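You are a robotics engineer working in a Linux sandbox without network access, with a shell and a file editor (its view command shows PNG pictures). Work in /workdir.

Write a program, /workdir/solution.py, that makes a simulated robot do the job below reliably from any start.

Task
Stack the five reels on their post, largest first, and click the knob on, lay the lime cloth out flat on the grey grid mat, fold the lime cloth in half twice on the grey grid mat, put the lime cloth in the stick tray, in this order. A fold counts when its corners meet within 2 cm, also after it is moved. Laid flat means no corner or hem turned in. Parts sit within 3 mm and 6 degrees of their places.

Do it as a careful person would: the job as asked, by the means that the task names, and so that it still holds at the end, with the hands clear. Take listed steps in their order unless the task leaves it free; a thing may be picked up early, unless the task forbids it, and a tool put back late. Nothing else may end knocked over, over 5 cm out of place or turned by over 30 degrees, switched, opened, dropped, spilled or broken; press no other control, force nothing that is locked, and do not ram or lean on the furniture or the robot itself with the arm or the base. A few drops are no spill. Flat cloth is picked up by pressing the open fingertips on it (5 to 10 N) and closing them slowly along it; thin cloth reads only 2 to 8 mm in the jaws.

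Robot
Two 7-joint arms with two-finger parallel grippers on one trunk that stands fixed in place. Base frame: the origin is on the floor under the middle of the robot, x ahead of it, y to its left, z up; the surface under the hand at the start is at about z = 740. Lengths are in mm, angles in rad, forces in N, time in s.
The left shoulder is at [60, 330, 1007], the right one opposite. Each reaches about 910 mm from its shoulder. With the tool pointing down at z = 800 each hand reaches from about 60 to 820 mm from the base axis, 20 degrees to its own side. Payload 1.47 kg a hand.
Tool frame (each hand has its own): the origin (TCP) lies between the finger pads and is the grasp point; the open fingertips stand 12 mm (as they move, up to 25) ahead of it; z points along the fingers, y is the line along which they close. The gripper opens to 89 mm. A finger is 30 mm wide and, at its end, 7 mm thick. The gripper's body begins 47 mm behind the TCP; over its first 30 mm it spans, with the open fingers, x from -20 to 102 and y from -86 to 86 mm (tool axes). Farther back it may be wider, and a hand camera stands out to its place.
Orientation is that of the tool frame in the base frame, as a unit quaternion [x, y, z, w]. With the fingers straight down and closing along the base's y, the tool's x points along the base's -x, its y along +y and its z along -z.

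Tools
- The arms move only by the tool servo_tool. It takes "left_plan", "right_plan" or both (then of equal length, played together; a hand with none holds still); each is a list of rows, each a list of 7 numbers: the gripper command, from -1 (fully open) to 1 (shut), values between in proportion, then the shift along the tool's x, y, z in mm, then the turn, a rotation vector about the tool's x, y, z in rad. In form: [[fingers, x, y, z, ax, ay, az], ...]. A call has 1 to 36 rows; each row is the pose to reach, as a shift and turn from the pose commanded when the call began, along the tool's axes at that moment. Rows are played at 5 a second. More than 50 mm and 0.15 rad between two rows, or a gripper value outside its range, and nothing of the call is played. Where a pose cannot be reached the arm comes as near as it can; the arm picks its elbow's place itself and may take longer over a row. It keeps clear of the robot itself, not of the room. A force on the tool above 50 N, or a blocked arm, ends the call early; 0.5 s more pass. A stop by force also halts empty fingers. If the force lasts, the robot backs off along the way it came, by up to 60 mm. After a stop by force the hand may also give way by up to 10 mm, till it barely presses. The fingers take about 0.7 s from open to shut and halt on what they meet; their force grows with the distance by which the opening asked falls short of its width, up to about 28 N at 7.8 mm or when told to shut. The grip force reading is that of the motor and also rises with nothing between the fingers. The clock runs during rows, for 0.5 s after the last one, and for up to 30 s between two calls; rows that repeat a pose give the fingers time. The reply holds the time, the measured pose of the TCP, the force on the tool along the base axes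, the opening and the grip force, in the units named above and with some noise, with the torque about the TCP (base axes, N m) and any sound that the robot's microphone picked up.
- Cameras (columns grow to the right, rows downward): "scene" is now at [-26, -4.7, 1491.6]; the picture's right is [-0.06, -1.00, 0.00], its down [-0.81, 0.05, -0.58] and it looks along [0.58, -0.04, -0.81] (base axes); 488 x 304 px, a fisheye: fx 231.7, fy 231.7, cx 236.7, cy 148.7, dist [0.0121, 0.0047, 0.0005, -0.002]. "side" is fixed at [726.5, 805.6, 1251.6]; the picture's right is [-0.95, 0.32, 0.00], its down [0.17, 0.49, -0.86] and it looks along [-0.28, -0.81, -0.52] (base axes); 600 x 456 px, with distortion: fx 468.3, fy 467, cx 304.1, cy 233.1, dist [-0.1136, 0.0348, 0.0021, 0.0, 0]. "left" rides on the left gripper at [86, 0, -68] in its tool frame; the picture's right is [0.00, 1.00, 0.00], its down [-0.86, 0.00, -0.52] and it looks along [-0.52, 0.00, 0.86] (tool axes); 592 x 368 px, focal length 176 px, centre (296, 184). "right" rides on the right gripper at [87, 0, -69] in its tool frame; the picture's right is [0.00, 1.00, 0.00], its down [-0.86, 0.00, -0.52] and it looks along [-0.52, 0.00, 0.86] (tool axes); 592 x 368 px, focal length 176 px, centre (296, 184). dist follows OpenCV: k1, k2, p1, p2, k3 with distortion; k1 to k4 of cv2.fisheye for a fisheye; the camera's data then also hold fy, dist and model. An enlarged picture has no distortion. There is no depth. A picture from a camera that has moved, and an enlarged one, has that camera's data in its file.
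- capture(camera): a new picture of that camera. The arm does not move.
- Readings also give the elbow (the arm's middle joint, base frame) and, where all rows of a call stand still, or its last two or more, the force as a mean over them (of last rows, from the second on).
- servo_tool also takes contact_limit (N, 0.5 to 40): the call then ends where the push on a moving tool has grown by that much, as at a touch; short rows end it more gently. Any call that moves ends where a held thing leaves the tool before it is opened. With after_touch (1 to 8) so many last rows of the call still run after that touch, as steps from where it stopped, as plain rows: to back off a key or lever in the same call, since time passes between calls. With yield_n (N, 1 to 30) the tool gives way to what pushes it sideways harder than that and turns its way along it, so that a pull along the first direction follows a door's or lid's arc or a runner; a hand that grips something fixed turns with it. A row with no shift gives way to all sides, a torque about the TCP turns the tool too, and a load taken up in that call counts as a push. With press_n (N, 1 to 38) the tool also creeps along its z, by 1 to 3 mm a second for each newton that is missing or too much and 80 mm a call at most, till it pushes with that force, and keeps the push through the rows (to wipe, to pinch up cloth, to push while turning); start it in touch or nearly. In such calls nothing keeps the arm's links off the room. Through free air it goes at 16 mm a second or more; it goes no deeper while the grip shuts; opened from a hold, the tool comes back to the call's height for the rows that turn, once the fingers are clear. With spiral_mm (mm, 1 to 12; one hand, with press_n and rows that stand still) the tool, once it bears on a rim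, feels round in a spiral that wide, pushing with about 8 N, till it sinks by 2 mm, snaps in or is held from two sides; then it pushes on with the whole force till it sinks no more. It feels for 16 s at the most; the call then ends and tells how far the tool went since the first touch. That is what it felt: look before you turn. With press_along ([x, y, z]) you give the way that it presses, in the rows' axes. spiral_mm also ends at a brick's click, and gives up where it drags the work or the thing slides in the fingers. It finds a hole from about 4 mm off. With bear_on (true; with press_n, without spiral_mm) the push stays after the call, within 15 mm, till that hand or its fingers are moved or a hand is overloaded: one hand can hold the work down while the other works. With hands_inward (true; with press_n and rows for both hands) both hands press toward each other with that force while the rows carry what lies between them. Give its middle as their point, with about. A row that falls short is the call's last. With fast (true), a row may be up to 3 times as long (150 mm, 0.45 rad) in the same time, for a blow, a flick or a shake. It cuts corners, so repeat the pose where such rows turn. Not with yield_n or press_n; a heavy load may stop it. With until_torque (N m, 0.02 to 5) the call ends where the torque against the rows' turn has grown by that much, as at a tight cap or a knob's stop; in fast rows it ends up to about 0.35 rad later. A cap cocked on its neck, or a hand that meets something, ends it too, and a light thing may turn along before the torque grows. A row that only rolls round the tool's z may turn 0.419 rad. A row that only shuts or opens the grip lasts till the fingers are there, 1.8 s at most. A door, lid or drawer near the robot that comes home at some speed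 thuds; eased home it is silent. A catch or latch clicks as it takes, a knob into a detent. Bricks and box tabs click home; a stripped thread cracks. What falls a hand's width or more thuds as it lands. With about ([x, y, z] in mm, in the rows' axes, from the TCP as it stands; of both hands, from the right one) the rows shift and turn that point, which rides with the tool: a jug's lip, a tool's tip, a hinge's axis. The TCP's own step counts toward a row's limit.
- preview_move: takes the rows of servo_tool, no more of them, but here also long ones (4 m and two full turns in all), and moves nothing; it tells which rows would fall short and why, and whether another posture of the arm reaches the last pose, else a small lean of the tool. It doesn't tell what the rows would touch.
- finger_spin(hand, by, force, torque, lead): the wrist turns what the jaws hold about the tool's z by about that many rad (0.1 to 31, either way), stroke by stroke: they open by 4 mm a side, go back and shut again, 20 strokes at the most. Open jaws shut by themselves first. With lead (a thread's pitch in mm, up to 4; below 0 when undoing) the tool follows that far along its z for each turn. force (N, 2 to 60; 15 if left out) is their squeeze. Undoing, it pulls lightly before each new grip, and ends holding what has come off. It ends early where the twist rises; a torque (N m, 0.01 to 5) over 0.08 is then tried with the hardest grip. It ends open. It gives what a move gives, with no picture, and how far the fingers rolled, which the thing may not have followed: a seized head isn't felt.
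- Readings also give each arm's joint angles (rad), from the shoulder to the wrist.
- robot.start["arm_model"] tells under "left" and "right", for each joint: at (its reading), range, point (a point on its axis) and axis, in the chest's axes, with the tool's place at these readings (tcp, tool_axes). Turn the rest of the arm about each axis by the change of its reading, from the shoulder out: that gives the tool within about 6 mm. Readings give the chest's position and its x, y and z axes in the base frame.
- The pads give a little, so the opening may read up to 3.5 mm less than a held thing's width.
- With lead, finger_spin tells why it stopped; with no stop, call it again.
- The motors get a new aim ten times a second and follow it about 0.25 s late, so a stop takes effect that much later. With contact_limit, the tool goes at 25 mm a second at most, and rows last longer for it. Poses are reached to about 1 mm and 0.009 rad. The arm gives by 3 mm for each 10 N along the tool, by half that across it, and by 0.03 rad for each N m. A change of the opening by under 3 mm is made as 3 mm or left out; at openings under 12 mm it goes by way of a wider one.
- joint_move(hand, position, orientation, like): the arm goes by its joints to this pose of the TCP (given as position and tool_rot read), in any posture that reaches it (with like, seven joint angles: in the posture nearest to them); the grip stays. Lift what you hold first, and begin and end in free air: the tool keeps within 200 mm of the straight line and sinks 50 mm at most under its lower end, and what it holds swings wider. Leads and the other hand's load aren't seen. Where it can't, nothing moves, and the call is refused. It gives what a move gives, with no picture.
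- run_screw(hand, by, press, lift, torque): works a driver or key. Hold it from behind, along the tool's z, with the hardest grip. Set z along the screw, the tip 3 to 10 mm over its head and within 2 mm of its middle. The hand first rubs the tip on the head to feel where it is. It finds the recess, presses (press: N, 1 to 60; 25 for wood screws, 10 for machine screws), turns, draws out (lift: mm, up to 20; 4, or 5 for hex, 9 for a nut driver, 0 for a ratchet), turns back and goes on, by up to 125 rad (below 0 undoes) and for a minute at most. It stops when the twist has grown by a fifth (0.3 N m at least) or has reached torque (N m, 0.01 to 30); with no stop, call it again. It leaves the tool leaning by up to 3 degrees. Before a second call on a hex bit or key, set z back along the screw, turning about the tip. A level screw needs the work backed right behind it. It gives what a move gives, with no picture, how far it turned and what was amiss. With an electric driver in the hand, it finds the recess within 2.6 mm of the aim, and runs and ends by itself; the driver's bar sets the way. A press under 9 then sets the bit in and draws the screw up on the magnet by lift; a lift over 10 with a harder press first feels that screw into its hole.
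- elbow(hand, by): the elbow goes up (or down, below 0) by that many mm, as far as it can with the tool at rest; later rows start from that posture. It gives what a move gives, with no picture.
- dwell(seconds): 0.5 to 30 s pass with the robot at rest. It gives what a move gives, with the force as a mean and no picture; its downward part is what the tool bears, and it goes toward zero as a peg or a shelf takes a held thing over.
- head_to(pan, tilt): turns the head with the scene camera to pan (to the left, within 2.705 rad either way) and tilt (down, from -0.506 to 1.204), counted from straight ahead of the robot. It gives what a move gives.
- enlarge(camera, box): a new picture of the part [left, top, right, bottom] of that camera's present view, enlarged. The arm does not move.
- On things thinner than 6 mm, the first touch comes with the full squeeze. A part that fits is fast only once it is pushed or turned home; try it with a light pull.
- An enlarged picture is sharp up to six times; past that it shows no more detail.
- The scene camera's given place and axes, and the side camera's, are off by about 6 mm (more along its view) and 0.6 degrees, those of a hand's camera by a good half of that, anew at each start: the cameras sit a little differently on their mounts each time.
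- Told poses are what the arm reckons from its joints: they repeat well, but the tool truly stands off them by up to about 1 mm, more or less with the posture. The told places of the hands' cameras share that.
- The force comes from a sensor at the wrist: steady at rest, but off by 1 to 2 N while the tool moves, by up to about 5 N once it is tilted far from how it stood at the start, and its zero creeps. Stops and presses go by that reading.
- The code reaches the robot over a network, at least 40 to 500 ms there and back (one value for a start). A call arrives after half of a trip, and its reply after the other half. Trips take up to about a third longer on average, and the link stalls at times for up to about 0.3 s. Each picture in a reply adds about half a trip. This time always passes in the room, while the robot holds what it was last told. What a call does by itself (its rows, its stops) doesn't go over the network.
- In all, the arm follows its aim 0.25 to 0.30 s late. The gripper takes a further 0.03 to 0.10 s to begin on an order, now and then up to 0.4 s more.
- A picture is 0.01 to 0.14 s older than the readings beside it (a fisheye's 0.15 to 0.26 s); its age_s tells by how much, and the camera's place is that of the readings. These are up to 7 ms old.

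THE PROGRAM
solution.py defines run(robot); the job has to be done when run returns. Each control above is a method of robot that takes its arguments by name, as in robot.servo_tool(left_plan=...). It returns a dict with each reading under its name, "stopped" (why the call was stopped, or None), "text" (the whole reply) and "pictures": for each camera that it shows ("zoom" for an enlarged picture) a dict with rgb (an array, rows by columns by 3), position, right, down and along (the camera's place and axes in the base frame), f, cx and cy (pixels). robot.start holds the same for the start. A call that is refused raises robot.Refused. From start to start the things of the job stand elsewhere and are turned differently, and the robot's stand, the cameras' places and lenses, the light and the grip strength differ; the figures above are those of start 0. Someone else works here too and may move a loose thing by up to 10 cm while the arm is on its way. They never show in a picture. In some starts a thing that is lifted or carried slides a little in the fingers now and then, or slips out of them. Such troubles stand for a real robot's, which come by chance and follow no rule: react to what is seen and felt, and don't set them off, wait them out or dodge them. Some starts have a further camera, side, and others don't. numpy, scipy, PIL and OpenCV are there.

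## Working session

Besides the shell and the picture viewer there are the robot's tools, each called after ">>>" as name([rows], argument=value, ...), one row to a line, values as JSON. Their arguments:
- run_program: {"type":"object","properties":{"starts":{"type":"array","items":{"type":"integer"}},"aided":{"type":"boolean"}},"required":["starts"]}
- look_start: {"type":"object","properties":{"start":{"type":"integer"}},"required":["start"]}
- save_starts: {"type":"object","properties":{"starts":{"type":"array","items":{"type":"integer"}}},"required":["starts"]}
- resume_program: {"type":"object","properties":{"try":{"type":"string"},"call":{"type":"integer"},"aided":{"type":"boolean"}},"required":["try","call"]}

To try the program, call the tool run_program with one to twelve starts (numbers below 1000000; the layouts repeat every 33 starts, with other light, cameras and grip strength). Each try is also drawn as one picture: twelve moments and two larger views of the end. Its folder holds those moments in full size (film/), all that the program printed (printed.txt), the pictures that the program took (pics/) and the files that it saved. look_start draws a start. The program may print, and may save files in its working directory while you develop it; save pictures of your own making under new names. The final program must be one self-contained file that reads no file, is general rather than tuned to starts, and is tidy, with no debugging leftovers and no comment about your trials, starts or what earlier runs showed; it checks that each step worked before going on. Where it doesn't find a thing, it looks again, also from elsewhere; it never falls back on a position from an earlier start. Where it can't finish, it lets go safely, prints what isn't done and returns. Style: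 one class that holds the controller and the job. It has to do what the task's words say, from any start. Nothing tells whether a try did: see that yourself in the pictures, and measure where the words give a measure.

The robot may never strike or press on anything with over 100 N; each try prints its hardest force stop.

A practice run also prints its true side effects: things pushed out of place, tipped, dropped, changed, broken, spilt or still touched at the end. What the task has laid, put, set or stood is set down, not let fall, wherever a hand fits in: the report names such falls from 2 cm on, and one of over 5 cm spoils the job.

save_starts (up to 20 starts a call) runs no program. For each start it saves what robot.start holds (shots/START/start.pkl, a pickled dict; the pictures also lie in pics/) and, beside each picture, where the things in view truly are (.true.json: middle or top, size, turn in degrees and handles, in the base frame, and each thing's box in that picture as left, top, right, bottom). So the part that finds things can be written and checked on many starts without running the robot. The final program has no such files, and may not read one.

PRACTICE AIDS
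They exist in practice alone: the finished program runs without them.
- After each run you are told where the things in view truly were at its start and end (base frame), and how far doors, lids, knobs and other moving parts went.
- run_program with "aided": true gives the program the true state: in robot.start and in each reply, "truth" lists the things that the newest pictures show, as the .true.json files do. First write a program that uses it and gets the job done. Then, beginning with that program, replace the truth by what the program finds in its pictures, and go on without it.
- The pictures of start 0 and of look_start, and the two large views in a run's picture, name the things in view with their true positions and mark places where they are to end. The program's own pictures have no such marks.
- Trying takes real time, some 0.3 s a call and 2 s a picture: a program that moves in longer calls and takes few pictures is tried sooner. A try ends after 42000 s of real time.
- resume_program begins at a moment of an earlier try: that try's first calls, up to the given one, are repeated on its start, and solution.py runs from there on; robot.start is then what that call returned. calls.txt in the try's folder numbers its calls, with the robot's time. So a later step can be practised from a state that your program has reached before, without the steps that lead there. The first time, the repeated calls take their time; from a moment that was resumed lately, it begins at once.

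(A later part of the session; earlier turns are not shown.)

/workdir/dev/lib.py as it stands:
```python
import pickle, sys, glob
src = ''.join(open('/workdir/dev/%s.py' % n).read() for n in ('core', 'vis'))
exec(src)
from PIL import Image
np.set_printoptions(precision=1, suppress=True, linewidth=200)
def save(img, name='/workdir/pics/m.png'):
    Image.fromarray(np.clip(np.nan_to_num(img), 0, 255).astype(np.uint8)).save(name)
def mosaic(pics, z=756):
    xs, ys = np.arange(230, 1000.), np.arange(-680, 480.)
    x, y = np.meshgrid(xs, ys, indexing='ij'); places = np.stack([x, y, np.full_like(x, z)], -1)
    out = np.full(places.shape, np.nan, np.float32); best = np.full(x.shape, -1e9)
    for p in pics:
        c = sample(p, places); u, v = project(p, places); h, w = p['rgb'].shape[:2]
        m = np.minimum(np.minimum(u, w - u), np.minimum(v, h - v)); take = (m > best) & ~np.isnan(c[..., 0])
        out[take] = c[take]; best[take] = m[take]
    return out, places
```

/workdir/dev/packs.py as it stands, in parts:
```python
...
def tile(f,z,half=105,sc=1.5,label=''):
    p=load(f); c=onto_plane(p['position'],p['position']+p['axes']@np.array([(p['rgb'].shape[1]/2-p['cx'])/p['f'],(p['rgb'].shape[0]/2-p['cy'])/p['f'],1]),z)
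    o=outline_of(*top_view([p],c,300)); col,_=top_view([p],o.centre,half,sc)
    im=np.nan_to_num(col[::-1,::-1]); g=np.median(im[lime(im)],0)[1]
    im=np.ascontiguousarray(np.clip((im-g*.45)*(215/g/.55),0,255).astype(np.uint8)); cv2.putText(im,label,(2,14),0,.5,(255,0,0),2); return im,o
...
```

>>> run_program(starts=[193,162,183,187,163,164,165,166,168,169], aided=true)

```text
start 193: the program ran to its end; ended at 429 s after 283 calls; force stops 0; side effects: none; picture: runs/097_start193/film.png
truly, at the start (base frame, mm): ribbon post middle [381.0, -201.0, 794.0], turned -102.0 degrees; purple satin reel middle [841.0, -571.0, 748.0], turned 166.0 degrees; orange satin reel middle [320.0, -40.0, 748.0], turned -173.0 degrees; red satin reel middle [899.0, -433.0, 748.0], turned -151.0 degrees; teal satin reel middle [495.0, 13.0, 748.0], turned -178.0 degrees; pink satin reel middle [768.0, -547.0, 748.0], turned 93.0 degrees; post knob middle [696.0, -520.0, 750.0], turned 30.0 degrees; lime cloth middle [671.0, -199.0, 742.0], its own corners [[488.0, -74.0, 743.0], [545.0, -371.0, 743.0], [844.0, -319.0, 741.0], [786.0, -23.0, 743.0]], 100% lying open; grey grid mat top [635.0, -255.0, 742.0], turned 90.0 degrees; stick tray top [665.0, 82.0, 744.0], turned -85.0 degrees; stick tray middle [665.0, 82.0, 752.0], turned -85.0 degrees
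truly, at the end (base frame, mm): ribbon post middle [382.0, -200.0, 794.0], turned -102.0 degrees; purple satin reel middle [382.0, -200.0, 764.0], turned -114.0 degrees; orange satin reel middle [383.0, -200.0, 780.0], turned -163.0 degrees; red satin reel middle [382.0, -200.0, 796.0], turned -82.0 degrees; teal satin reel middle [382.0, -200.0, 812.0], turned -139.0 degrees; pink satin reel middle [382.0, -200.0, 828.0], turned 173.0 degrees; post knob middle [382.0, -200.0, 847.0], turned 108.0 degrees; lime cloth middle [659.0, 74.0, 747.0], its own corners [[746.0, 9.0, 747.0], [739.0, 14.0, 745.0], [739.0, 11.0, 746.0], [731.0, 7.0, 746.0]], 27% lying open; grey grid mat top [635.0, -255.0, 742.0], turned 90.0 degrees; stick tray top [665.0, 82.0, 744.0], turned -85.0 degrees; brown shipping carton back bottom flap middle [408.0, 620.0, 752.0], turned to 0.0 degrees (shut 90.0, open 0.0); brown shipping carton right bottom flap middle [412.0, 585.0, 745.0], turned to -0.0 degrees (shut 90.0, open 0.0); brown shipping carton front bottom flap middle [408.0, 790.0, 742.0], turned to 0.0 degrees (shut 90.0, open 0.0); brown shipping carton left bottom flap middle [412.0, 825.0, 749.0], turned to 0.0 degrees (shut 90.0, open 0.0); brown shipping carton back wall middle [502.0, 620.0, 752.0], turned to 178.0 degrees (shut 90.0, open 0.0)
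truly, parts that move: brown shipping carton back bottom flap turns from 90 (shut) to 0 (open) degrees: 0 at the start, 0 to 0 on the way, 0 at the end; brown shipping carton right bottom flap turns from 90 (shut) to 0 (open) degrees: -0 at the start, -0 to -0 on the way, -0 at the end; brown shipping carton front bottom flap turns from 90 (shut) to 0 (open) degrees: 0 at the start, 0 to 0 on the way, 0 at the end; brown shipping carton left bottom flap turns from 90 (shut) to 0 (open) degrees: 0 at the start, 0 to 0 on the way, 0 at the end; brown shipping carton back wall turns from 90 (shut) to 0 (open) degrees: 178 at the start, 178 to 178 on the way, 178 at the end; brown shipping carton right wall turns from 90 (shut) to 0 (open) degrees: 2 at the start, 2 to 2 on the way, 2 at the end; brown shipping carton right top flap turns from 90 (shut) to 0 (open) degrees: -0 at the start, -0 to -0 on the way, -0 at the end
tray 0.46 [664.  85.]
ora l-53/30 r108 0.86 ora l-67/30 r87 0.85 held 0.85 [ 0.6 -0.4  0. ] rod 0.67 [-0.5  0. ] gap 0.4
p14 None 858.2 f1; p27 snap 857.1 f-0; lay at call 206
cloth 299 [303 302 303 302] yaw 10 [35 56] open 1.00 top 744 gap 432 
cloth 299 [302 302 302 303] yaw 0 [-14  19] open 1.00 top 745 gap 432 
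still [-1 -5 -1 -5 -1 -8  1 -3]; F1 [[-30, 185], [-35, 181], [-23, -118], [-22, -120]]
pack 153 [162 146 154 155] yaw -2 [-99 -51] open 0.27 top 769 gap 13 [[2, -11], [-10, -9], [0, -4]]
stowed 150 [154 147 150 149] yaw 7 [-7 -7] open 0.27 top 764 gap 15 [[7, -5], [-8, -7], [0, -3]]

start 162: the program ran to its end; ended at 484 s after 265 calls; force stops 0; side effects: none; picture: runs/097_start162/film.png
truly, at the start (base frame, mm): ribbon post middle [320.0, 111.0, 794.0], turned -67.0 degrees; purple satin reel middle [639.0, -431.0, 748.0], turned -9.0 degrees; orange satin reel middle [483.0, 193.0, 748.0], turned 28.0 degrees; red satin reel middle [316.0, -353.0, 748.0], turned 159.0 degrees; teal satin reel middle [500.0, 93.0, 748.0], turned 161.0 degrees; pink satin reel middle [910.0, -239.0, 748.0], turned -4.0 degrees; post knob middle [376.0, -368.0, 750.0], turned 103.0 degrees; lime cloth middle [630.0, -120.0, 742.0], its own corners [[445.0, 2.0, 743.0], [507.0, -294.0, 743.0], [805.0, -237.0, 743.0], [743.0, 58.0, 745.0]], 100% lying open; grey grid mat top [635.0, -155.0, 742.0], turned 90.0 degrees; stick tray top [679.0, 189.0, 744.0], turned -83.0 degrees; stick tray middle [679.0, 189.0, 752.0], turned -83.0 degrees; red tape gun middle [466.0, 494.0, 769.0], turned 10.0 degrees
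truly, at the end (base frame, mm): ribbon post middle [320.0, 110.0, 794.0], turned -67.0 degrees; purple satin reel middle [320.0, 110.0, 764.0], turned 60.0 degrees; orange satin reel middle [320.0, 109.0, 780.0], turned 36.0 degrees; red satin reel middle [321.0, 109.0, 796.0], turned -132.0 degrees; teal satin reel middle [320.0, 110.0, 812.0], turned 178.0 degrees; pink satin reel middle [320.0, 110.0, 828.0], turned 49.0 degrees; post knob middle [320.0, 110.0, 847.0], turned 149.0 degrees; lime cloth middle [678.0, 185.0, 747.0], its own corners [[765.0, 130.0, 748.0], [763.0, 129.0, 745.0], [766.0, 125.0, 746.0], [752.0, 129.0, 747.0]], 28% lying open; grey grid mat top [635.0, -155.0, 742.0], turned 90.0 degrees; stick tray top [679.0, 189.0, 744.0], turned -83.0 degrees; brown shipping carton back bottom flap middle [408.0, 720.0, 752.0], turned to 0.0 degrees (shut 90.0, open 0.0); brown shipping carton right bottom flap middle [412.0, 685.0, 745.0], turned to -0.0 degrees (shut 90.0, open 0.0); red tape gun middle [466.0, 494.0, 769.0], turned 10.0 degrees; brown shipping carton back wall middle [502.0, 720.0, 752.0], turned to 178.0 degrees (shut 90.0, open 0.0)
truly, parts that move: brown shipping carton back bottom flap turns from 90 (shut) to 0 (open) degrees: 0 at the start, 0 to 0 on the way, 0 at the end; brown shipping carton right bottom flap turns from 90 (shut) to 0 (open) degrees: -0 at the start, -0 to -0 on the way, -0 at the end; brown shipping carton back wall turns from 90 (shut) to 0 (open) degrees: 178 at the start, 178 to 178 on the way, 178 at the end; brown shipping carton right top flap turns from 90 (shut) to 0 (open) degrees: -0 at the start, -0 to -0 on the way, -0 at the end; brown shipping carton back top flap turns from 90 (shut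) to 0 (open) degrees: 0 at the start, 0 to 0 on the way, 0 at the end
kno l-66/30 r61 0.58 held 0.55 [0.  0.5 0. ] rod 0.72 [-0.5 -0.2] gap 5.2
p14 None 858.2 f1; p27 snap 857.3 f0; lay at call 190
cloth 299 [305 302 304 303] yaw 11 [-6 35] open 1.00 top 745 gap 432 
cloth 298 [302 301 302 302] yaw 0 [-15  19] open 1.00 top 745 gap 432 
still [ 0  0 -1 -6 -2 -6  0 -9]; F1 [[38, 184], [32, 179], [43, -119], [44, -122]]
pack 153 [165 150 151 152] yaw 1 [-34 -50] open 0.27 top 769 gap 10 [[1, -4], [-8, 0], [0, -5]]
stowed 152 [149 156 147 150] yaw 12 [-4 -5] open 0.28 top 764 gap 15 [[2, 1], [-11, 0], [3, -4]]

start 183: the program ran to its end; ended at 490 s after 266 calls; force stops 0; side effects: none; picture: runs/097_start183/film.png
truly, at the start (base frame, mm): ribbon post middle [446.0, -254.0, 794.0], turned -83.0 degrees; purple satin reel middle [573.0, -582.0, 748.0], turned -124.0 degrees; orange satin reel middle [359.0, -8.0, 748.0], turned 4.0 degrees; red satin reel middle [705.0, -574.0, 748.0], turned -8.0 degrees; teal satin reel middle [565.0, 114.0, 748.0], turned 121.0 degrees; pink satin reel middle [472.0, -477.0, 748.0], turned -93.0 degrees; post knob middle [585.0, -464.0, 750.0], turned -1.0 degrees; lime cloth middle [689.0, -234.0, 742.0], its own corners [[512.0, -100.0, 743.0], [555.0, -399.0, 743.0], [856.0, -362.0, 743.0], [813.0, -63.0, 745.0]], 100% lying open; grey grid mat top [685.0, -255.0, 742.0], turned 90.0 degrees; stick tray top [735.0, 70.0, 744.0], turned -90.0 degrees
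truly, at the end (base frame, mm): ribbon post middle [446.0, -254.0, 794.0], turned -83.0 degrees; purple satin reel middle [446.0, -255.0, 764.0], turned -48.0 degrees; orange satin reel middle [446.0, -255.0, 780.0], turned -5.0 degrees; red satin reel middle [447.0, -254.0, 796.0], turned 44.0 degrees; teal satin reel middle [447.0, -255.0, 812.0], turned 111.0 degrees; pink satin reel middle [447.0, -254.0, 828.0], turned 19.0 degrees; post knob middle [446.0, -254.0, 847.0], turned 57.0 degrees; lime cloth middle [728.0, 66.0, 747.0], its own corners [[808.0, -8.0, 747.0], [800.0, -2.0, 745.0], [798.0, -4.0, 745.0], [797.0, -9.0, 745.0]], 27% lying open; grey grid mat top [685.0, -255.0, 742.0], turned 90.0 degrees; stick tray top [735.0, 70.0, 744.0], turned -90.0 degrees; brown shipping carton back bottom flap middle [458.0, 620.0, 752.0], turned to 0.0 degrees (shut 90.0, open 0.0); brown shipping carton right bottom flap middle [462.0, 585.0, 745.0], turned to -0.0 degrees (shut 90.0, open 0.0); brown shipping carton front bottom flap middle [458.0, 790.0, 742.0], turned to 0.0 degrees (shut 90.0, open 0.0)
truly, parts that move: brown shipping carton back bottom flap turns from 90 (shut) to 0 (open) degrees: 0 at the start, 0 to 0 on the way, 0 at the end; brown shipping carton right bottom flap turns from 90 (shut) to 0 (open) degrees: -0 at the start, -0 to -0 on the way, -0 at the end; brown shipping carton front bottom flap turns from 90 (shut) to 0 (open) degrees: 0 at the start, 0 to 0 on the way, 0 at the end; brown shipping carton left bottom flap turns from 90 (shut) to 0 (open) degrees: 0 at the start, 0 to 0 on the way, 0 at the end; brown shipping carton right top flap turns from 90 (shut) to 0 (open) degrees: -0 at the start, -0 to -0 on the way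, -0 at the end
kno r-15/30 r131 0.52 held 0.58 [ 0.  -0.8  0. ] rod 0.69 [-0.2 -0.5] gap 7.1
p14 None 858.6 f2; p27 snap 857.5 f1; lay at call 191
cloth 298 [303 300 304 303] yaw 7 [ 3 21] open 1.00 top 745 gap 432 
cloth 298 [304 301 301 302] yaw 0 [-15  19] open 1.00 top 745 gap 433 
still [  -3   -8   -2  -28  -10 -116  -74  -60]; F1 [[-4, 189], [-8, 183], [-2, -114], [-4, -117]]
pack 151 [160 148 152 153] yaw -4 [-78 -50] open 0.26 top 774 gap 16 [[-6, -14], [-9, -13], [-1, -3]]
stowed 152 [155 150 157 152] yaw 0 [-6 -2] open 0.27 top 765 gap 11 [[8, -6], [-3, -7], [-2, -2]]

start 187: the program ran to its end; ended at 415 s after 266 calls; force stops 0; side effects: none; picture: runs/097_start187/film.png
truly, at the start (base frame, mm): ribbon post middle [395.0, -245.0, 794.0], turned 93.0 degrees; purple satin reel middle [550.0, -499.0, 748.0], turned -56.0 degrees; orange satin reel middle [385.0, -111.0, 748.0], turned -160.0 degrees; red satin reel middle [405.0, -333.0, 748.0], turned -122.0 degrees; teal satin reel middle [381.0, 47.0, 748.0], turned -11.0 degrees; pink satin reel middle [481.0, -330.0, 748.0], turned -99.0 degrees; post knob middle [720.0, -520.0, 750.0], turned 20.0 degrees; lime cloth middle [691.0, -236.0, 742.0], its own corners [[540.0, -74.0, 743.0], [530.0, -376.0, 743.0], [833.0, -392.0, 743.0], [843.0, -90.0, 745.0]], 100% lying open; grey grid mat top [685.0, -255.0, 742.0], turned 90.0 degrees; stick tray top [773.0, 78.0, 744.0], turned -95.0 degrees
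truly, at the end (base frame, mm): ribbon post middle [395.0, -244.0, 794.0], turned 93.0 degrees; purple satin reel middle [395.0, -244.0, 764.0], turned 17.0 degrees; orange satin reel middle [395.0, -244.0, 780.0], turned -165.0 degrees; red satin reel middle [395.0, -244.0, 796.0], turned -173.0 degrees; teal satin reel middle [395.0, -244.0, 812.0], turned -6.0 degrees; pink satin reel middle [395.0, -244.0, 828.0], turned -72.0 degrees; post knob middle [395.0, -244.0, 847.0], turned 78.0 degrees; lime cloth middle [775.0, 71.0, 747.0], its own corners [[858.0, 1.0, 747.0], [852.0, 8.0, 745.0], [851.0, 5.0, 745.0], [846.0, -1.0, 745.0]], 27% lying open; grey grid mat top [685.0, -255.0, 742.0], turned 90.0 degrees; stick tray top [773.0, 78.0, 744.0], turned -95.0 degrees; brown shipping carton back bottom flap middle [458.0, 620.0, 752.0], turned to 0.0 degrees (shut 90.0, open 0.0); brown shipping carton right bottom flap middle [462.0, 585.0, 745.0], turned to -0.0 degrees (shut 90.0, open 0.0); brown shipping carton front bottom flap middle [458.0, 790.0, 742.0], turned to 0.0 degrees (shut 90.0, open 0.0)
truly, parts that move: brown shipping carton back bottom flap turns from 90 (shut) to 0 (open) degrees: 0 at the start, 0 to 0 on the way, 0 at the end; brown shipping carton right bottom flap turns from 90 (shut) to 0 (open) degrees: -0 at the start, -0 to -0 on the way, -0 at the end; brown shipping carton front bottom flap turns from 90 (shut) to 0 (open) degrees: 0 at the start, 0 to 0 on the way, 0 at the end; brown shipping carton left bottom flap turns from 90 (shut) to 0 (open) degrees: 0 at the start, 0 to 0 on the way, 0 at the end
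p14 snap 857.5 f0; lay at call 191
cloth 299 [304 300 303 302] yaw -3 [ 6 18] open 1.00 top 745 gap 432 
cloth 298 [303 301 301 303] yaw -0 [-14  17] open 1.00 top 745 gap 432 
still [  -5   -6   -1  -25   -6 -118  -81  -67]; F1 [[-26, 190], [-30, 184], [-26, -113], [-27, -116]]
pack 152 [161 148 146 155] yaw -5 [-100  -51] open 0.27 top 770 gap 21 [[-10, -19], [-13, -17], [-1, -3]]
  SHORT servo_tool left hand out of reach, approached as far as the arm can: row 22 (row 22: the arm is stretched; shor
stowed 149 [154 146 155 147] yaw 3 [ 3 -4] open 0.27 top 765 gap 12 [[6, -7], [-6, -9], [-1, -3]]

start 163: the program ran to its end; ended at 447 s after 267 calls; force stops 0; side effects: none; picture: runs/097_start163/film.png
truly, at the start (base frame, mm): ribbon post middle [545.0, 182.0, 794.0], turned 145.0 degrees; purple satin reel middle [739.0, -493.0, 748.0], turned 63.0 degrees; orange satin reel middle [403.0, 109.0, 748.0], turned -113.0 degrees; red satin reel middle [575.0, -569.0, 748.0], turned -120.0 degrees; teal satin reel middle [537.0, 75.0, 748.0], turned -162.0 degrees; pink satin reel middle [432.0, -204.0, 748.0], turned -16.0 degrees; post knob middle [442.0, -432.0, 750.0], turned 39.0 degrees; lime cloth middle [716.0, -242.0, 742.0], its own corners [[541.0, -105.0, 743.0], [579.0, -405.0, 741.0], [881.0, -373.0, 743.0], [843.0, -73.0, 745.0]], 100% lying open; grey grid mat top [685.0, -205.0, 742.0], turned 90.0 degrees; stick tray top [775.0, 133.0, 744.0], turned -86.0 degrees; red tape gun middle [516.0, 444.0, 769.0], turned 10.0 degrees
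truly, at the end (base frame, mm): ribbon post middle [546.0, 180.0, 794.0], turned 145.0 degrees; purple satin reel middle [547.0, 180.0, 764.0], turned 123.0 degrees; orange satin reel middle [546.0, 180.0, 780.0], turned -119.0 degrees; red satin reel middle [546.0, 181.0, 796.0], turned -51.0 degrees; teal satin reel middle [546.0, 181.0, 812.0], turned -157.0 degrees; pink satin reel middle [546.0, 181.0, 828.0], turned 21.0 degrees; post knob middle [546.0, 180.0, 847.0], turned 25.0 degrees; lime cloth middle [776.0, 127.0, 748.0], its own corners [[868.0, 76.0, 747.0], [861.0, 73.0, 745.0], [863.0, 72.0, 746.0], [856.0, 74.0, 747.0]], 27% lying open; grey grid mat top [685.0, -205.0, 742.0], turned 90.0 degrees; stick tray top [775.0, 133.0, 744.0], turned -86.0 degrees; brown shipping carton back bottom flap middle [458.0, 670.0, 752.0], turned to 0.0 degrees (shut 90.0, open 0.0); brown shipping carton right bottom flap middle [462.0, 635.0, 745.0], turned to -0.0 degrees (shut 90.0, open 0.0)
truly, parts that move: brown shipping carton back bottom flap turns from 90 (shut) to 0 (open) degrees: 0 at the start, 0 to 0 on the way, 0 at the end; brown shipping carton right bottom flap turns from 90 (shut) to 0 (open) degrees: -0 at the start, -0 to -0 on the way, -0 at the end; brown shipping carton right top flap turns from 90 (shut) to 0 (open) degrees: -0 at the start, -0 to -0 on the way, -0 at the end
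p14 None 858.7 f1; p27 snap 857.5 f1; lay at call 192
cloth 298 [303 300 301 300] yaw 6 [ 31 -36] open 1.00 top 745 gap 433 
cloth 297 [304 300 299 302] yaw 1 [-14  19] open 1.00 top 745 gap 432 
still [  0 -11  -5 -16  -8  -8   3  -2]; F1 [[-31, 184], [-37, 180], [-21, -119], [-19, -121]]
pack 152 [164 148 152 151] yaw 2 [-99 -52] open 0.27 top 767 gap 7 [[2, -1], [-5, 1], [1, -3]]
  SHORT servo_tool left hand out of reach, approached as far as the arm can: row 22 (row 22: the arm is stretched; shor
stowed 149 [147 154 157 145] yaw 15 [ -2 -10] open 0.27 top 766 gap 12 [[7, 3], [-5, 1], [2, -1]]

start 164: the program ran to its end; ended at 420 s after 271 calls; force stops 0; side effects: none; picture: runs/097_start164/film.png
truly, at the start (base frame, mm): ribbon post middle [347.0, -137.0, 794.0], turned 130.0 degrees; purple satin reel middle [555.0, -634.0, 748.0], turned 52.0 degrees; orange satin reel middle [523.0, 72.0, 748.0], turned 170.0 degrees; red satin reel middle [402.0, -248.0, 748.0], turned -164.0 degrees; teal satin reel middle [391.0, -22.0, 748.0], turned 168.0 degrees; pink satin reel middle [353.0, -329.0, 748.0], turned -104.0 degrees; post knob middle [417.0, -426.0, 750.0], turned -173.0 degrees; lime cloth middle [610.0, -284.0, 742.0], its own corners [[415.0, -178.0, 741.0], [502.0, -467.0, 741.0], [794.0, -387.0, 743.0], [708.0, -97.0, 745.0]], 100% lying open; grey grid mat top [635.0, -255.0, 742.0], turned 90.0 degrees; stick tray top [742.0, 65.0, 744.0], turned -90.0 degrees
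truly, at the end (base frame, mm): ribbon post middle [348.0, -137.0, 794.0], turned 130.0 degrees; purple satin reel middle [348.0, -137.0, 764.0], turned 159.0 degrees; orange satin reel middle [348.0, -138.0, 780.0], turned -158.0 degrees; red satin reel middle [349.0, -137.0, 796.0], turned 166.0 degrees; teal satin reel middle [348.0, -137.0, 812.0], turned 153.0 degrees; pink satin reel middle [348.0, -137.0, 828.0], turned -97.0 degrees; post knob middle [348.0, -137.0, 847.0], turned -172.0 degrees; lime cloth middle [726.0, 63.0, 748.0], its own corners [[794.0, -12.0, 748.0], [796.0, -11.0, 745.0], [794.0, -18.0, 745.0], [778.0, -17.0, 747.0]], 27% lying open; grey grid mat top [635.0, -255.0, 742.0], turned 90.0 degrees; stick tray top [742.0, 65.0, 744.0], turned -90.0 degrees; brown shipping carton back bottom flap middle [408.0, 620.0, 752.0], turned to 0.0 degrees (shut 90.0, open 0.0); brown shipping carton right bottom flap middle [412.0, 585.0, 745.0], turned to -0.0 degrees (shut 90.0, open 0.0); brown shipping carton front bottom flap middle [408.0, 790.0, 742.0], turned to 0.0 degrees (shut 90.0, open 0.0); brown shipping carton left bottom flap middle [412.0, 825.0, 749.0], turned to 0.0 degrees (shut 90.0, open 0.0); brown shipping carton back wall middle [502.0, 620.0, 752.0], turned to 178.0 degrees (shut 90.0, open 0.0)
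truly, parts that move: brown shipping carton back bottom flap turns from 90 (shut) to 0 (open) degrees: 0 at the start, 0 to 0 on the way, 0 at the end; brown shipping carton right bottom flap turns from 90 (shut) to 0 (open) degrees: -0 at the start, -0 to -0 on the way, -0 at the end; brown shipping carton front bottom flap turns from 90 (shut) to 0 (open) degrees: 0 at the start, 0 to 0 on the way, 0 at the end; brown shipping carton left bottom flap turns from 90 (shut) to 0 (open) degrees: 0 at the start, 0 to 0 on the way, 0 at the end; brown shipping carton back wall turns from 90 (shut) to 0 (open) degrees: 178 at the start, 178 to 178 on the way, 178 at the end; brown shipping carton right wall turns from 90 (shut) to 0 (open) degrees: 2 at the start, 2 to 2 on the way, 2 at the end
p14 None 858.5 f2; p27 snap 857.7 f0; lay at call 196
cloth 299 [302 300 303 303] yaw 16 [-25 -29] open 1.00 top 745 gap 433 
cloth 298 [301 301 301 303] yaw 0 [-16  19] open 1.00 top 745 gap 429 
still [  0   0  -1 -10  -1 -13  -1 -14]; F1 [[-26, 184], [-28, 180], [-25, -119], [-25, -121]]
pack 152 [162 145 151 153] yaw -1 [-100  -48] open 0.27 top 770 gap 13 [[-1, -8], [-11, -6], [-1, -3]]
  SHORT servo_tool left hand out of reach, approached as far as the arm can: row 24 (row 24: the arm is stretched; shor
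stowed 152 [148 154 145 142] yaw -2 [-16  -2] open 0.27 top 766 gap 19 [[-2, -1], [-18, -6], [-2, -7]]

start 165: the program ran to its end; ended at 484 s after 282 calls; force stops 0; side effects: none; picture: runs/097_start165/film.png
truly, at the start (base frame, mm): ribbon post middle [324.0, 98.0, 794.0], turned 93.0 degrees; purple satin reel middle [602.0, -403.0, 748.0], turned -164.0 degrees; orange satin reel middle [531.0, 229.0, 748.0], turned 4.0 degrees; red satin reel middle [585.0, -292.0, 748.0], turned 173.0 degrees; teal satin reel middle [460.0, 216.0, 748.0], turned -11.0 degrees; pink satin reel middle [362.0, -7.0, 748.0], turned -25.0 degrees; post knob middle [659.0, -323.0, 750.0], turned 85.0 degrees; lime cloth middle [669.0, -48.0, 742.0], its own corners [[505.0, 102.0, 743.0], [520.0, -200.0, 743.0], [823.0, -191.0, 743.0], [808.0, 111.0, 745.0]], 100% lying open; grey grid mat top [635.0, -55.0, 742.0], turned 90.0 degrees; stick tray top [735.0, 290.0, 744.0], turned -85.0 degrees; yellow painting t-shirt middle [590.0, -669.0, 765.0], its own corners (two of the hem, then the upper outer ends) [[580.0, -692.0, 741.0], [574.0, -669.0, 793.0], [540.0, -753.0, 741.0], [550.0, -573.0, 741.0]], the middle of its top edge [717.0, -730.0, 747.0], 21% lying open; stick tray middle [735.0, 290.0, 752.0], turned -85.0 degrees; shipping label middle [702.0, 575.0, 815.0], turned -90.0 degrees; red tape gun middle [466.0, 594.0, 769.0], turned 10.0 degrees; label feeder middle [728.0, 575.0, 777.0], turned -90.0 degrees
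truly, at the end (base frame, mm): ribbon post middle [325.0, 97.0, 794.0], turned 93.0 degrees; purple satin reel middle [324.0, 97.0, 764.0], turned -96.0 degrees; orange satin reel middle [325.0, 97.0, 780.0], turned 9.0 degrees; red satin reel middle [325.0, 97.0, 796.0], turned -104.0 degrees; teal satin reel middle [325.0, 97.0, 812.0], turned -8.0 degrees; pink satin reel middle [325.0, 97.0, 828.0], turned -73.0 degrees; post knob middle [325.0, 97.0, 847.0], turned 126.0 degrees; lime cloth middle [728.0, 287.0, 747.0], its own corners [[807.0, 220.0, 748.0], [808.0, 224.0, 745.0], [809.0, 222.0, 746.0], [798.0, 222.0, 747.0]], 27% lying open; grey grid mat top [635.0, -55.0, 742.0], turned 90.0 degrees; stick tray top [735.0, 290.0, 744.0], turned -85.0 degrees; brown shipping carton right bottom flap middle [412.0, 785.0, 745.0], turned to -0.0 degrees (shut 90.0, open 0.0); red tape gun middle [466.0, 594.0, 769.0], turned 10.0 degrees; brown shipping carton back bottom flap middle [408.0, 820.0, 752.0], turned to 0.0 degrees (shut 90.0, open 0.0)
truly, parts that move: brown shipping carton right bottom flap turns from 90 (shut) to 0 (open) degrees: -0 at the start, -0 to -0 on the way, -0 at the end; brown shipping carton back bottom flap turns from 90 (shut) to 0 (open) degrees: 0 at the start, 0 to 0 on the way, 0 at the end; brown shipping carton right top flap turns from 90 (shut) to 0 (open) degrees: -0 at the start, -0 to -0 on the way, -0 at the end
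red r4/30 r41 0.87 red r334/30 r18 0.87 held 0.88 [ 0.5 -0.2  1.2] rod 0.68 [-0.2 -1. ] gap 0.9
p14 None 858.5 f1; p27 snap 857.5 f1; lay at call 205
cloth 299 [304 301 304 302] yaw 2 [34  6] open 1.00 top 745 gap 432 
cloth 297 [300 300 299 301] yaw 0 [-16  18] open 1.00 top 745 gap 431 
still [ 0 -1 -1 -9 -3 -4  1  2]; F1 [[84, 184], [80, 179], [86, -119], [87, -122]]
pack 152 [165 146 152 153] yaw -1 [ 13 -48] open 0.27 top 770 gap 8 [[0, -7], [-5, -2], [1, -4]]
stowed 150 [144 155 144 146] yaw 6 [-8 -7] open 0.27 top 765 gap 11 [[-1, -4], [-10, -2], [1, -2]]

start 166: the program ran to its end; ended at 472 s after 316 calls; force stops 0; side effects: none; picture: runs/097_start166/film.png
truly, at the start (base frame, mm): ribbon post middle [320.0, 19.0, 794.0], turned 80.0 degrees; purple satin reel middle [489.0, -420.0, 748.0], turned 21.0 degrees; orange satin reel middle [509.0, 211.0, 748.0], turned 13.0 degrees; red satin reel middle [342.0, -217.0, 748.0], turned -124.0 degrees; teal satin reel middle [457.0, 135.0, 748.0], turned -86.0 degrees; pink satin reel middle [877.0, -324.0, 748.0], turned -176.0 degrees; post knob middle [602.0, -418.0, 750.0], turned 140.0 degrees; lime cloth middle [573.0, -147.0, 742.0], its own corners [[381.0, -36.0, 741.0], [460.0, -327.0, 743.0], [755.0, -254.0, 743.0], [676.0, 38.0, 745.0]], 100% lying open; grey grid mat top [635.0, -155.0, 742.0], turned 90.0 degrees; stick tray top [695.0, 172.0, 744.0], turned -92.0 degrees
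truly, at the end (base frame, mm): ribbon post middle [321.0, 18.0, 794.0], turned 80.0 degrees; purple satin reel middle [321.0, 19.0, 764.0], turned 169.0 degrees; orange satin reel middle [322.0, 18.0, 780.0], turned 2.0 degrees; red satin reel middle [322.0, 18.0, 796.0], turned -99.0 degrees; teal satin reel middle [322.0, 19.0, 812.0], turned -82.0 degrees; pink satin reel middle [322.0, 19.0, 828.0], turned -101.0 degrees; post knob middle [321.0, 18.0, 847.0], turned -148.0 degrees; lime cloth middle [687.0, 166.0, 747.0], its own corners [[763.0, 90.0, 747.0], [757.0, 97.0, 745.0], [758.0, 95.0, 746.0], [750.0, 90.0, 746.0]], 27% lying open; grey grid mat top [635.0, -155.0, 742.0], turned 90.0 degrees; stick tray top [695.0, 172.0, 744.0], turned -92.0 degrees; brown shipping carton back bottom flap middle [408.0, 720.0, 752.0], turned to 0.0 degrees (shut 90.0, open 0.0); brown shipping carton right bottom flap middle [412.0, 685.0, 745.0], turned to -0.0 degrees (shut 90.0, open 0.0); red tape gun middle [466.0, 494.0, 769.0], turned 10.0 degrees; brown shipping carton back wall middle [502.0, 720.0, 752.0], turned to 178.0 degrees (shut 90.0, open 0.0)
truly, parts that move: brown shipping carton back bottom flap turns from 90 (shut) to 0 (open) degrees: 0 at the start, 0 to 0 on the way, 0 at the end; brown shipping carton right bottom flap turns from 90 (shut) to 0 (open) degrees: -0 at the start, -0 to -0 on the way, -0 at the end; brown shipping carton back wall turns from 90 (shut) to 0 (open) degrees: 178 at the start, 178 to 178 on the way, 178 at the end; brown shipping carton right wall turns from 90 (shut) to 0 (open) degrees: 2 at the start, 2 to 2 on the way, 2 at the end; brown shipping carton right top flap turns from 90 (shut) to 0 (open) degrees: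 -0 at the start, -0 to -0 on the way, -0 at the end
ora r49/30 r19 0.85 ora r50/30 r29 0.01 ora l-26/30 r22 0.85 held 0.85 [-0.2 -0.2  0. ] rod 0.71 [-0.2  0. ] gap 0.1
  stop: servo_tool stopped in row 4 (left hand): the held thing left the tool; the commanded pose i
red l-63/30 r118 0.87 LOST red reel
p14 None 858.6 f1; p27 snap 857.5 f1; lay at call 239
cloth 298 [303 300 303 303] yaw 14 [-62   9] open 1.00 top 745 gap 433 
cloth 298 [303 299 302 301] yaw 0 [-17  18] open 1.00 top 745 gap 429 
still [-1 -3  0 -1 -1 -2  0 -7]; F1 [[41, 187], [35, 183], [42, -116], [43, -119]]
pack 152 [162 144 151 154] yaw -4 [-33 -50] open 0.26 top 773 gap 15 [[0, -14], [-10, -11], [0, -4]]
stowed 151 [156 146 153 150] yaw -1 [-10  -5] open 0.27 top 765 gap 13 [[6, -7], [-7, -7], [1, -2]]

start 168: the program ran to its end; ended at 449 s after 267 calls; force stops 0; side effects: none; picture: runs/097_start168/film.png
truly, at the start (base frame, mm): ribbon post middle [318.0, 161.0, 794.0], turned -91.0 degrees; purple satin reel middle [535.0, -385.0, 748.0], turned 10.0 degrees; orange satin reel middle [374.0, -50.0, 748.0], turned -8.0 degrees; red satin reel middle [377.0, -178.0, 748.0], turned 31.0 degrees; teal satin reel middle [489.0, 247.0, 748.0], turned -4.0 degrees; pink satin reel middle [544.0, -313.0, 748.0], turned 133.0 degrees; post knob middle [877.0, -278.0, 750.0], turned -114.0 degrees; lime cloth middle [628.0, -20.0, 742.0], its own corners [[460.0, 125.0, 743.0], [483.0, -176.0, 743.0], [786.0, -159.0, 743.0], [763.0, 142.0, 745.0]], 100% lying open; grey grid mat top [635.0, -55.0, 742.0], turned 90.0 degrees; stick tray top [666.0, 278.0, 744.0], turned -92.0 degrees; stick tray middle [666.0, 278.0, 752.0], turned -92.0 degrees
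truly, at the end (base frame, mm): ribbon post middle [318.0, 160.0, 794.0], turned -91.0 degrees; purple satin reel middle [317.0, 160.0, 764.0], turned 35.0 degrees; orange satin reel middle [318.0, 160.0, 780.0], turned 49.0 degrees; red satin reel middle [318.0, 161.0, 796.0], turned 95.0 degrees; teal satin reel middle [318.0, 161.0, 812.0], turned 10.0 degrees; pink satin reel middle [318.0, 160.0, 828.0], turned -168.0 degrees; post knob middle [318.0, 160.0, 847.0], turned -50.0 degrees; lime cloth middle [663.0, 268.0, 748.0], its own corners [[743.0, 196.0, 747.0], [738.0, 204.0, 745.0], [740.0, 200.0, 746.0], [731.0, 196.0, 746.0]], 27% lying open; grey grid mat top [635.0, -55.0, 742.0], turned 90.0 degrees; stick tray top [666.0, 278.0, 744.0], turned -92.0 degrees; brown shipping carton right bottom flap middle [412.0, 785.0, 745.0], turned to -0.0 degrees (shut 90.0, open 0.0); red tape gun middle [466.0, 594.0, 769.0], turned 10.0 degrees; brown shipping carton back bottom flap middle [408.0, 820.0, 752.0], turned to 0.0 degrees (shut 90.0, open 0.0)
truly, parts that move: brown shipping carton right bottom flap turns from 90 (shut) to 0 (open) degrees: -0 at the start, -0 to -0 on the way, -0 at the end; brown shipping carton back bottom flap turns from 90 (shut) to 0 (open) degrees: 0 at the start, 0 to 0 on the way, 0 at the end; brown shipping carton right top flap turns from 90 (shut) to 0 (open) degrees: -0 at the start, -0 to -0 on the way, -0 at the end
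p14 None 857.6 f1; p27 snap 856.9 f0; lay at call 192
cloth 300 [305 302 304 303] yaw 4 [-7 36] open 1.00 top 745 gap 432 
cloth 299 [301 302 303 302] yaw 0 [-15  19] open 1.00 top 745 gap 431 
still [ -3  -2  -1 -14  -3  -1   1  -6]; F1 [[84, 185], [80, 181], [87, -118], [87, -121]]
pack 153 [165 146 155 154] yaw -4 [ 13 -53] open 0.27 top 774 gap 14 [[-3, -14], [-9, -9], [0, -4]]
stowed 150 [154 143 153 150] yaw 2 [ -5 -10] open 0.27 top 770 gap 12 [[5, -8], [-7, -8], [2, -4]]

start 169: the program ran to its end; ended at 553 s after 282 calls; force stops 0; side effects: none; picture: runs/097_start169/film.png
truly, at the start (base frame, mm): ribbon post middle [370.0, 16.0, 794.0], turned 168.0 degrees; purple satin reel middle [389.0, -351.0, 748.0], turned -113.0 degrees; orange satin reel middle [294.0, 137.0, 748.0], turned 19.0 degrees; red satin reel middle [364.0, -437.0, 748.0], turned -143.0 degrees; teal satin reel middle [494.0, 170.0, 748.0], turned -127.0 degrees; pink satin reel middle [770.0, -414.0, 748.0], turned -111.0 degrees; post knob middle [595.0, -442.0, 750.0], turned -164.0 degrees; lime cloth middle [602.0, -122.0, 742.0], its own corners [[431.0, 20.0, 742.0], [461.0, -281.0, 743.0], [763.0, -258.0, 743.0], [734.0, 43.0, 745.0]], 100% lying open; grey grid mat top [635.0, -155.0, 742.0], turned 90.0 degrees; stick tray top [718.0, 174.0, 744.0], turned -88.0 degrees; yellow painting t-shirt middle [590.0, -769.0, 765.0], its own corners (two of the hem, then the upper outer ends) [[580.0, -792.0, 741.0], [574.0, -769.0, 793.0], [540.0, -853.0, 741.0], [550.0, -673.0, 741.0]], the middle of its top edge [717.0, -830.0, 747.0], 21% lying open; stick tray middle [718.0, 174.0, 752.0], turned -88.0 degrees
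truly, at the end (base frame, mm): ribbon post middle [374.0, 19.0, 794.0], turned 172.0 degrees; purple satin reel middle [374.0, 19.0, 764.0], turned -71.0 degrees; orange satin reel middle [374.0, 19.0, 780.0], turned 7.0 degrees; red satin reel middle [374.0, 19.0, 796.0], turned -96.0 degrees; teal satin reel middle [375.0, 19.0, 812.0], turned -162.0 degrees; pink satin reel middle [374.0, 19.0, 828.0], turned -76.0 degrees; post knob middle [374.0, 19.0, 847.0], turned -115.0 degrees; lime cloth middle [712.0, 170.0, 747.0], its own corners [[792.0, 97.0, 748.0], [786.0, 104.0, 745.0], [787.0, 102.0, 746.0], [778.0, 96.0, 746.0]], 26% lying open; grey grid mat top [635.0, -155.0, 742.0], turned 90.0 degrees; stick tray top [718.0, 174.0, 744.0], turned -88.0 degrees; brown shipping carton back bottom flap middle [408.0, 720.0, 752.0], turned to 0.0 degrees (shut 90.0, open 0.0); brown shipping carton right bottom flap middle [412.0, 685.0, 745.0], turned to -0.0 degrees (shut 90.0, open 0.0); red tape gun middle [466.0, 494.0, 769.0], turned 10.0 degrees; brown shipping carton back wall middle [502.0, 720.0, 752.0], turned to 178.0 degrees (shut 90.0, open 0.0)
truly, parts that move: brown shipping carton back bottom flap turns from 90 (shut) to 0 (open) degrees: 0 at the start, 0 to 0 on the way, 0 at the end; brown shipping carton right bottom flap turns from 90 (shut) to 0 (open) degrees: -0 at the start, -0 to -0 on the way, -0 at the end; brown shipping carton back wall turns from 90 (shut) to 0 (open) degrees: 178 at the start, 178 to 178 on the way, 178 at the end; brown shipping carton right top flap turns from 90 (shut) to 0 (open) degrees: -0 at the start, -0 to -0 on the way, -0 at the end
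tea r49/30 r64 0.85 tea l-10/30 r12 0.86 held 0.86 [-0.3  0.2  0. ] rod 0.71 [-0.8 -0.2] gap -0.2
pin r-6/30 r99 0.71 held 0.75 [ 0.5 -1.2  5.5] rod 0.76 [-0.5 -0.8] gap 6.5
kno r-12/30 r278 0.54 held 0.52 [-0.2  0.5  0. ] rod 0.72 [-0.2  0.2] gap 5.4
p14 None 858.7 f2; p27 snap 857.9 f0; lay at call 207
cloth 299 [304 302 303 304] yaw 5 [-35  34] open 1.00 top 745 gap 433 
cloth 299 [302 302 304 303] yaw 0 [-16  19] open 1.00 top 745 gap 433 
still [ -3  -1   0  -4  -1 -11   1 -12]; F1 [[37, 187], [33, 183], [43, -116], [43, -119]]
pack 153 [164 144 155 154] yaw -3 [-31 -51] open 0.26 top 769 gap 14 [[-1, -14], [-9, -11], [1, -4]]
stowed 150 [153 144 153 148] yaw 1 [-8 -2] open 0.26 top 769 gap 14 [[6, -7], [-8, -8], [1, -2]]
```

```bash
cd /workdir
cat > /tmp/t10.py <<'E'
import sys,glob,json; sys.path.insert(0,'/workdir/dev')
from packs import *
T=[]
for n in (183,187,163,164):
    fs=sorted(glob.glob('/workdir/runs/097_start%d/pics/*_zoom.png'%n),key=lambda f:int(f.split('/')[-1].split('_')[0]))
    T.append(np.vstack([tile(fs[-4],746,label=str(n))[0],tile(fs[-1],748)[0]]))
Image.fromarray(np.hstack(T)).save('/workdir/pics/m.png')
E
python3 /tmp/t10.py; grep -h SHORT runs/097_start*/printed.txt | cut -c1-200; for n in 187 163 164; do tail -32 runs/097_start$n/calls.txt | tr '\n' ';' | cut -c1-700; echo; done
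```

```text
  SHORT servo_tool left hand out of reach, approached as far as the arm can: row 22 (row 22: the arm is stretched; shor
  SHORT servo_tool left hand out of reach, approached as far as the arm can: row 24 (row 24: the arm is stretched; shor
  SHORT servo_tool left hand out of reach, approached as far as the arm can: row 22 (row 22: the arm is stretched; shor
235 353.1 s servo_tool;236 354.7 s servo_tool;237 356.3 s servo_tool;238 358.9 s joint_move;239 359.0 s capture;240 366.8 s servo_tool;241 367.9 s servo_tool;242 369.4 s servo_tool;243 370.8 s servo_tool;244 372.6 s servo_tool;245 376.3 s joint_move;246 378.4 s joint_move;247 379.4 s servo_tool;248 379.5 s enlarge;249 380.7 s servo_tool;250 383.0 s joint_move;251 385.5 s joint_move;252 385.6 s enlarge;253 387.5 s joint_move;254 389.8 s servo_tool;255 391.1 s servo_tool;256 392.4 s servo_tool;257 395.4 s servo_tool;258 400.5 s servo_tool;259 406.3 s servo_tool;260 407.3 s servo_tool;261 408.7 s servo_tool;262 410.3 s servo_tool;263 411.7 s joint_move;264 411.8 s enlarge;265 412.0 s enlarge;26

236 380.6 s servo_tool;237 382.1 s servo_tool;238 383.8 s servo_tool;239 386.5 s joint_move;240 386.7 s capture;241 394.7 s servo_tool;242 395.8 s servo_tool;243 397.5 s servo_tool;244 398.8 s servo_tool;245 400.6 s servo_tool;246 404.0 s joint_move;247 406.5 s joint_move;248 407.6 s servo_tool;249 407.8 s enlarge;250 409.2 s servo_tool;251 411.6 s joint_move;252 414.0 s joint_move;253 414.2 s enlarge;254 416.4 s joint_move;255 418.2 s servo_tool;256 419.7 s servo_tool;257 421.2 s servo_tool;258 424.3 s servo_tool;259 429.4 s servo_tool;260 436.1 s servo_tool;261 437.2 s servo_tool;262 439.1 s servo_tool;263 440.9 s servo_tool;264 442.6 s joint_move;265 442.8 s enlarge;266 443.2 s enlarge;26

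240 354.3 s servo_tool;241 355.9 s servo_tool;242 357.6 s servo_tool;243 360.2 s joint_move;244 360.3 s capture;245 368.9 s servo_tool;246 369.9 s servo_tool;247 371.3 s servo_tool;248 372.7 s servo_tool;249 374.3 s servo_tool;250 377.7 s joint_move;251 380.0 s joint_move;252 381.1 s servo_tool;253 381.1 s enlarge;254 382.3 s servo_tool;255 384.5 s joint_move;256 387.8 s joint_move;257 388.0 s enlarge;258 390.0 s joint_move;259 392.3 s servo_tool;260 393.5 s servo_tool;261 394.9 s servo_tool;262 397.9 s servo_tool;263 403.4 s servo_tool;264 410.4 s servo_tool;265 411.4 s servo_tool;266 413.1 s servo_tool;267 414.9 s servo_tool;268 416.4 s joint_move;269 416.4 s enlarge;270 416.7 s enlarge;27
```

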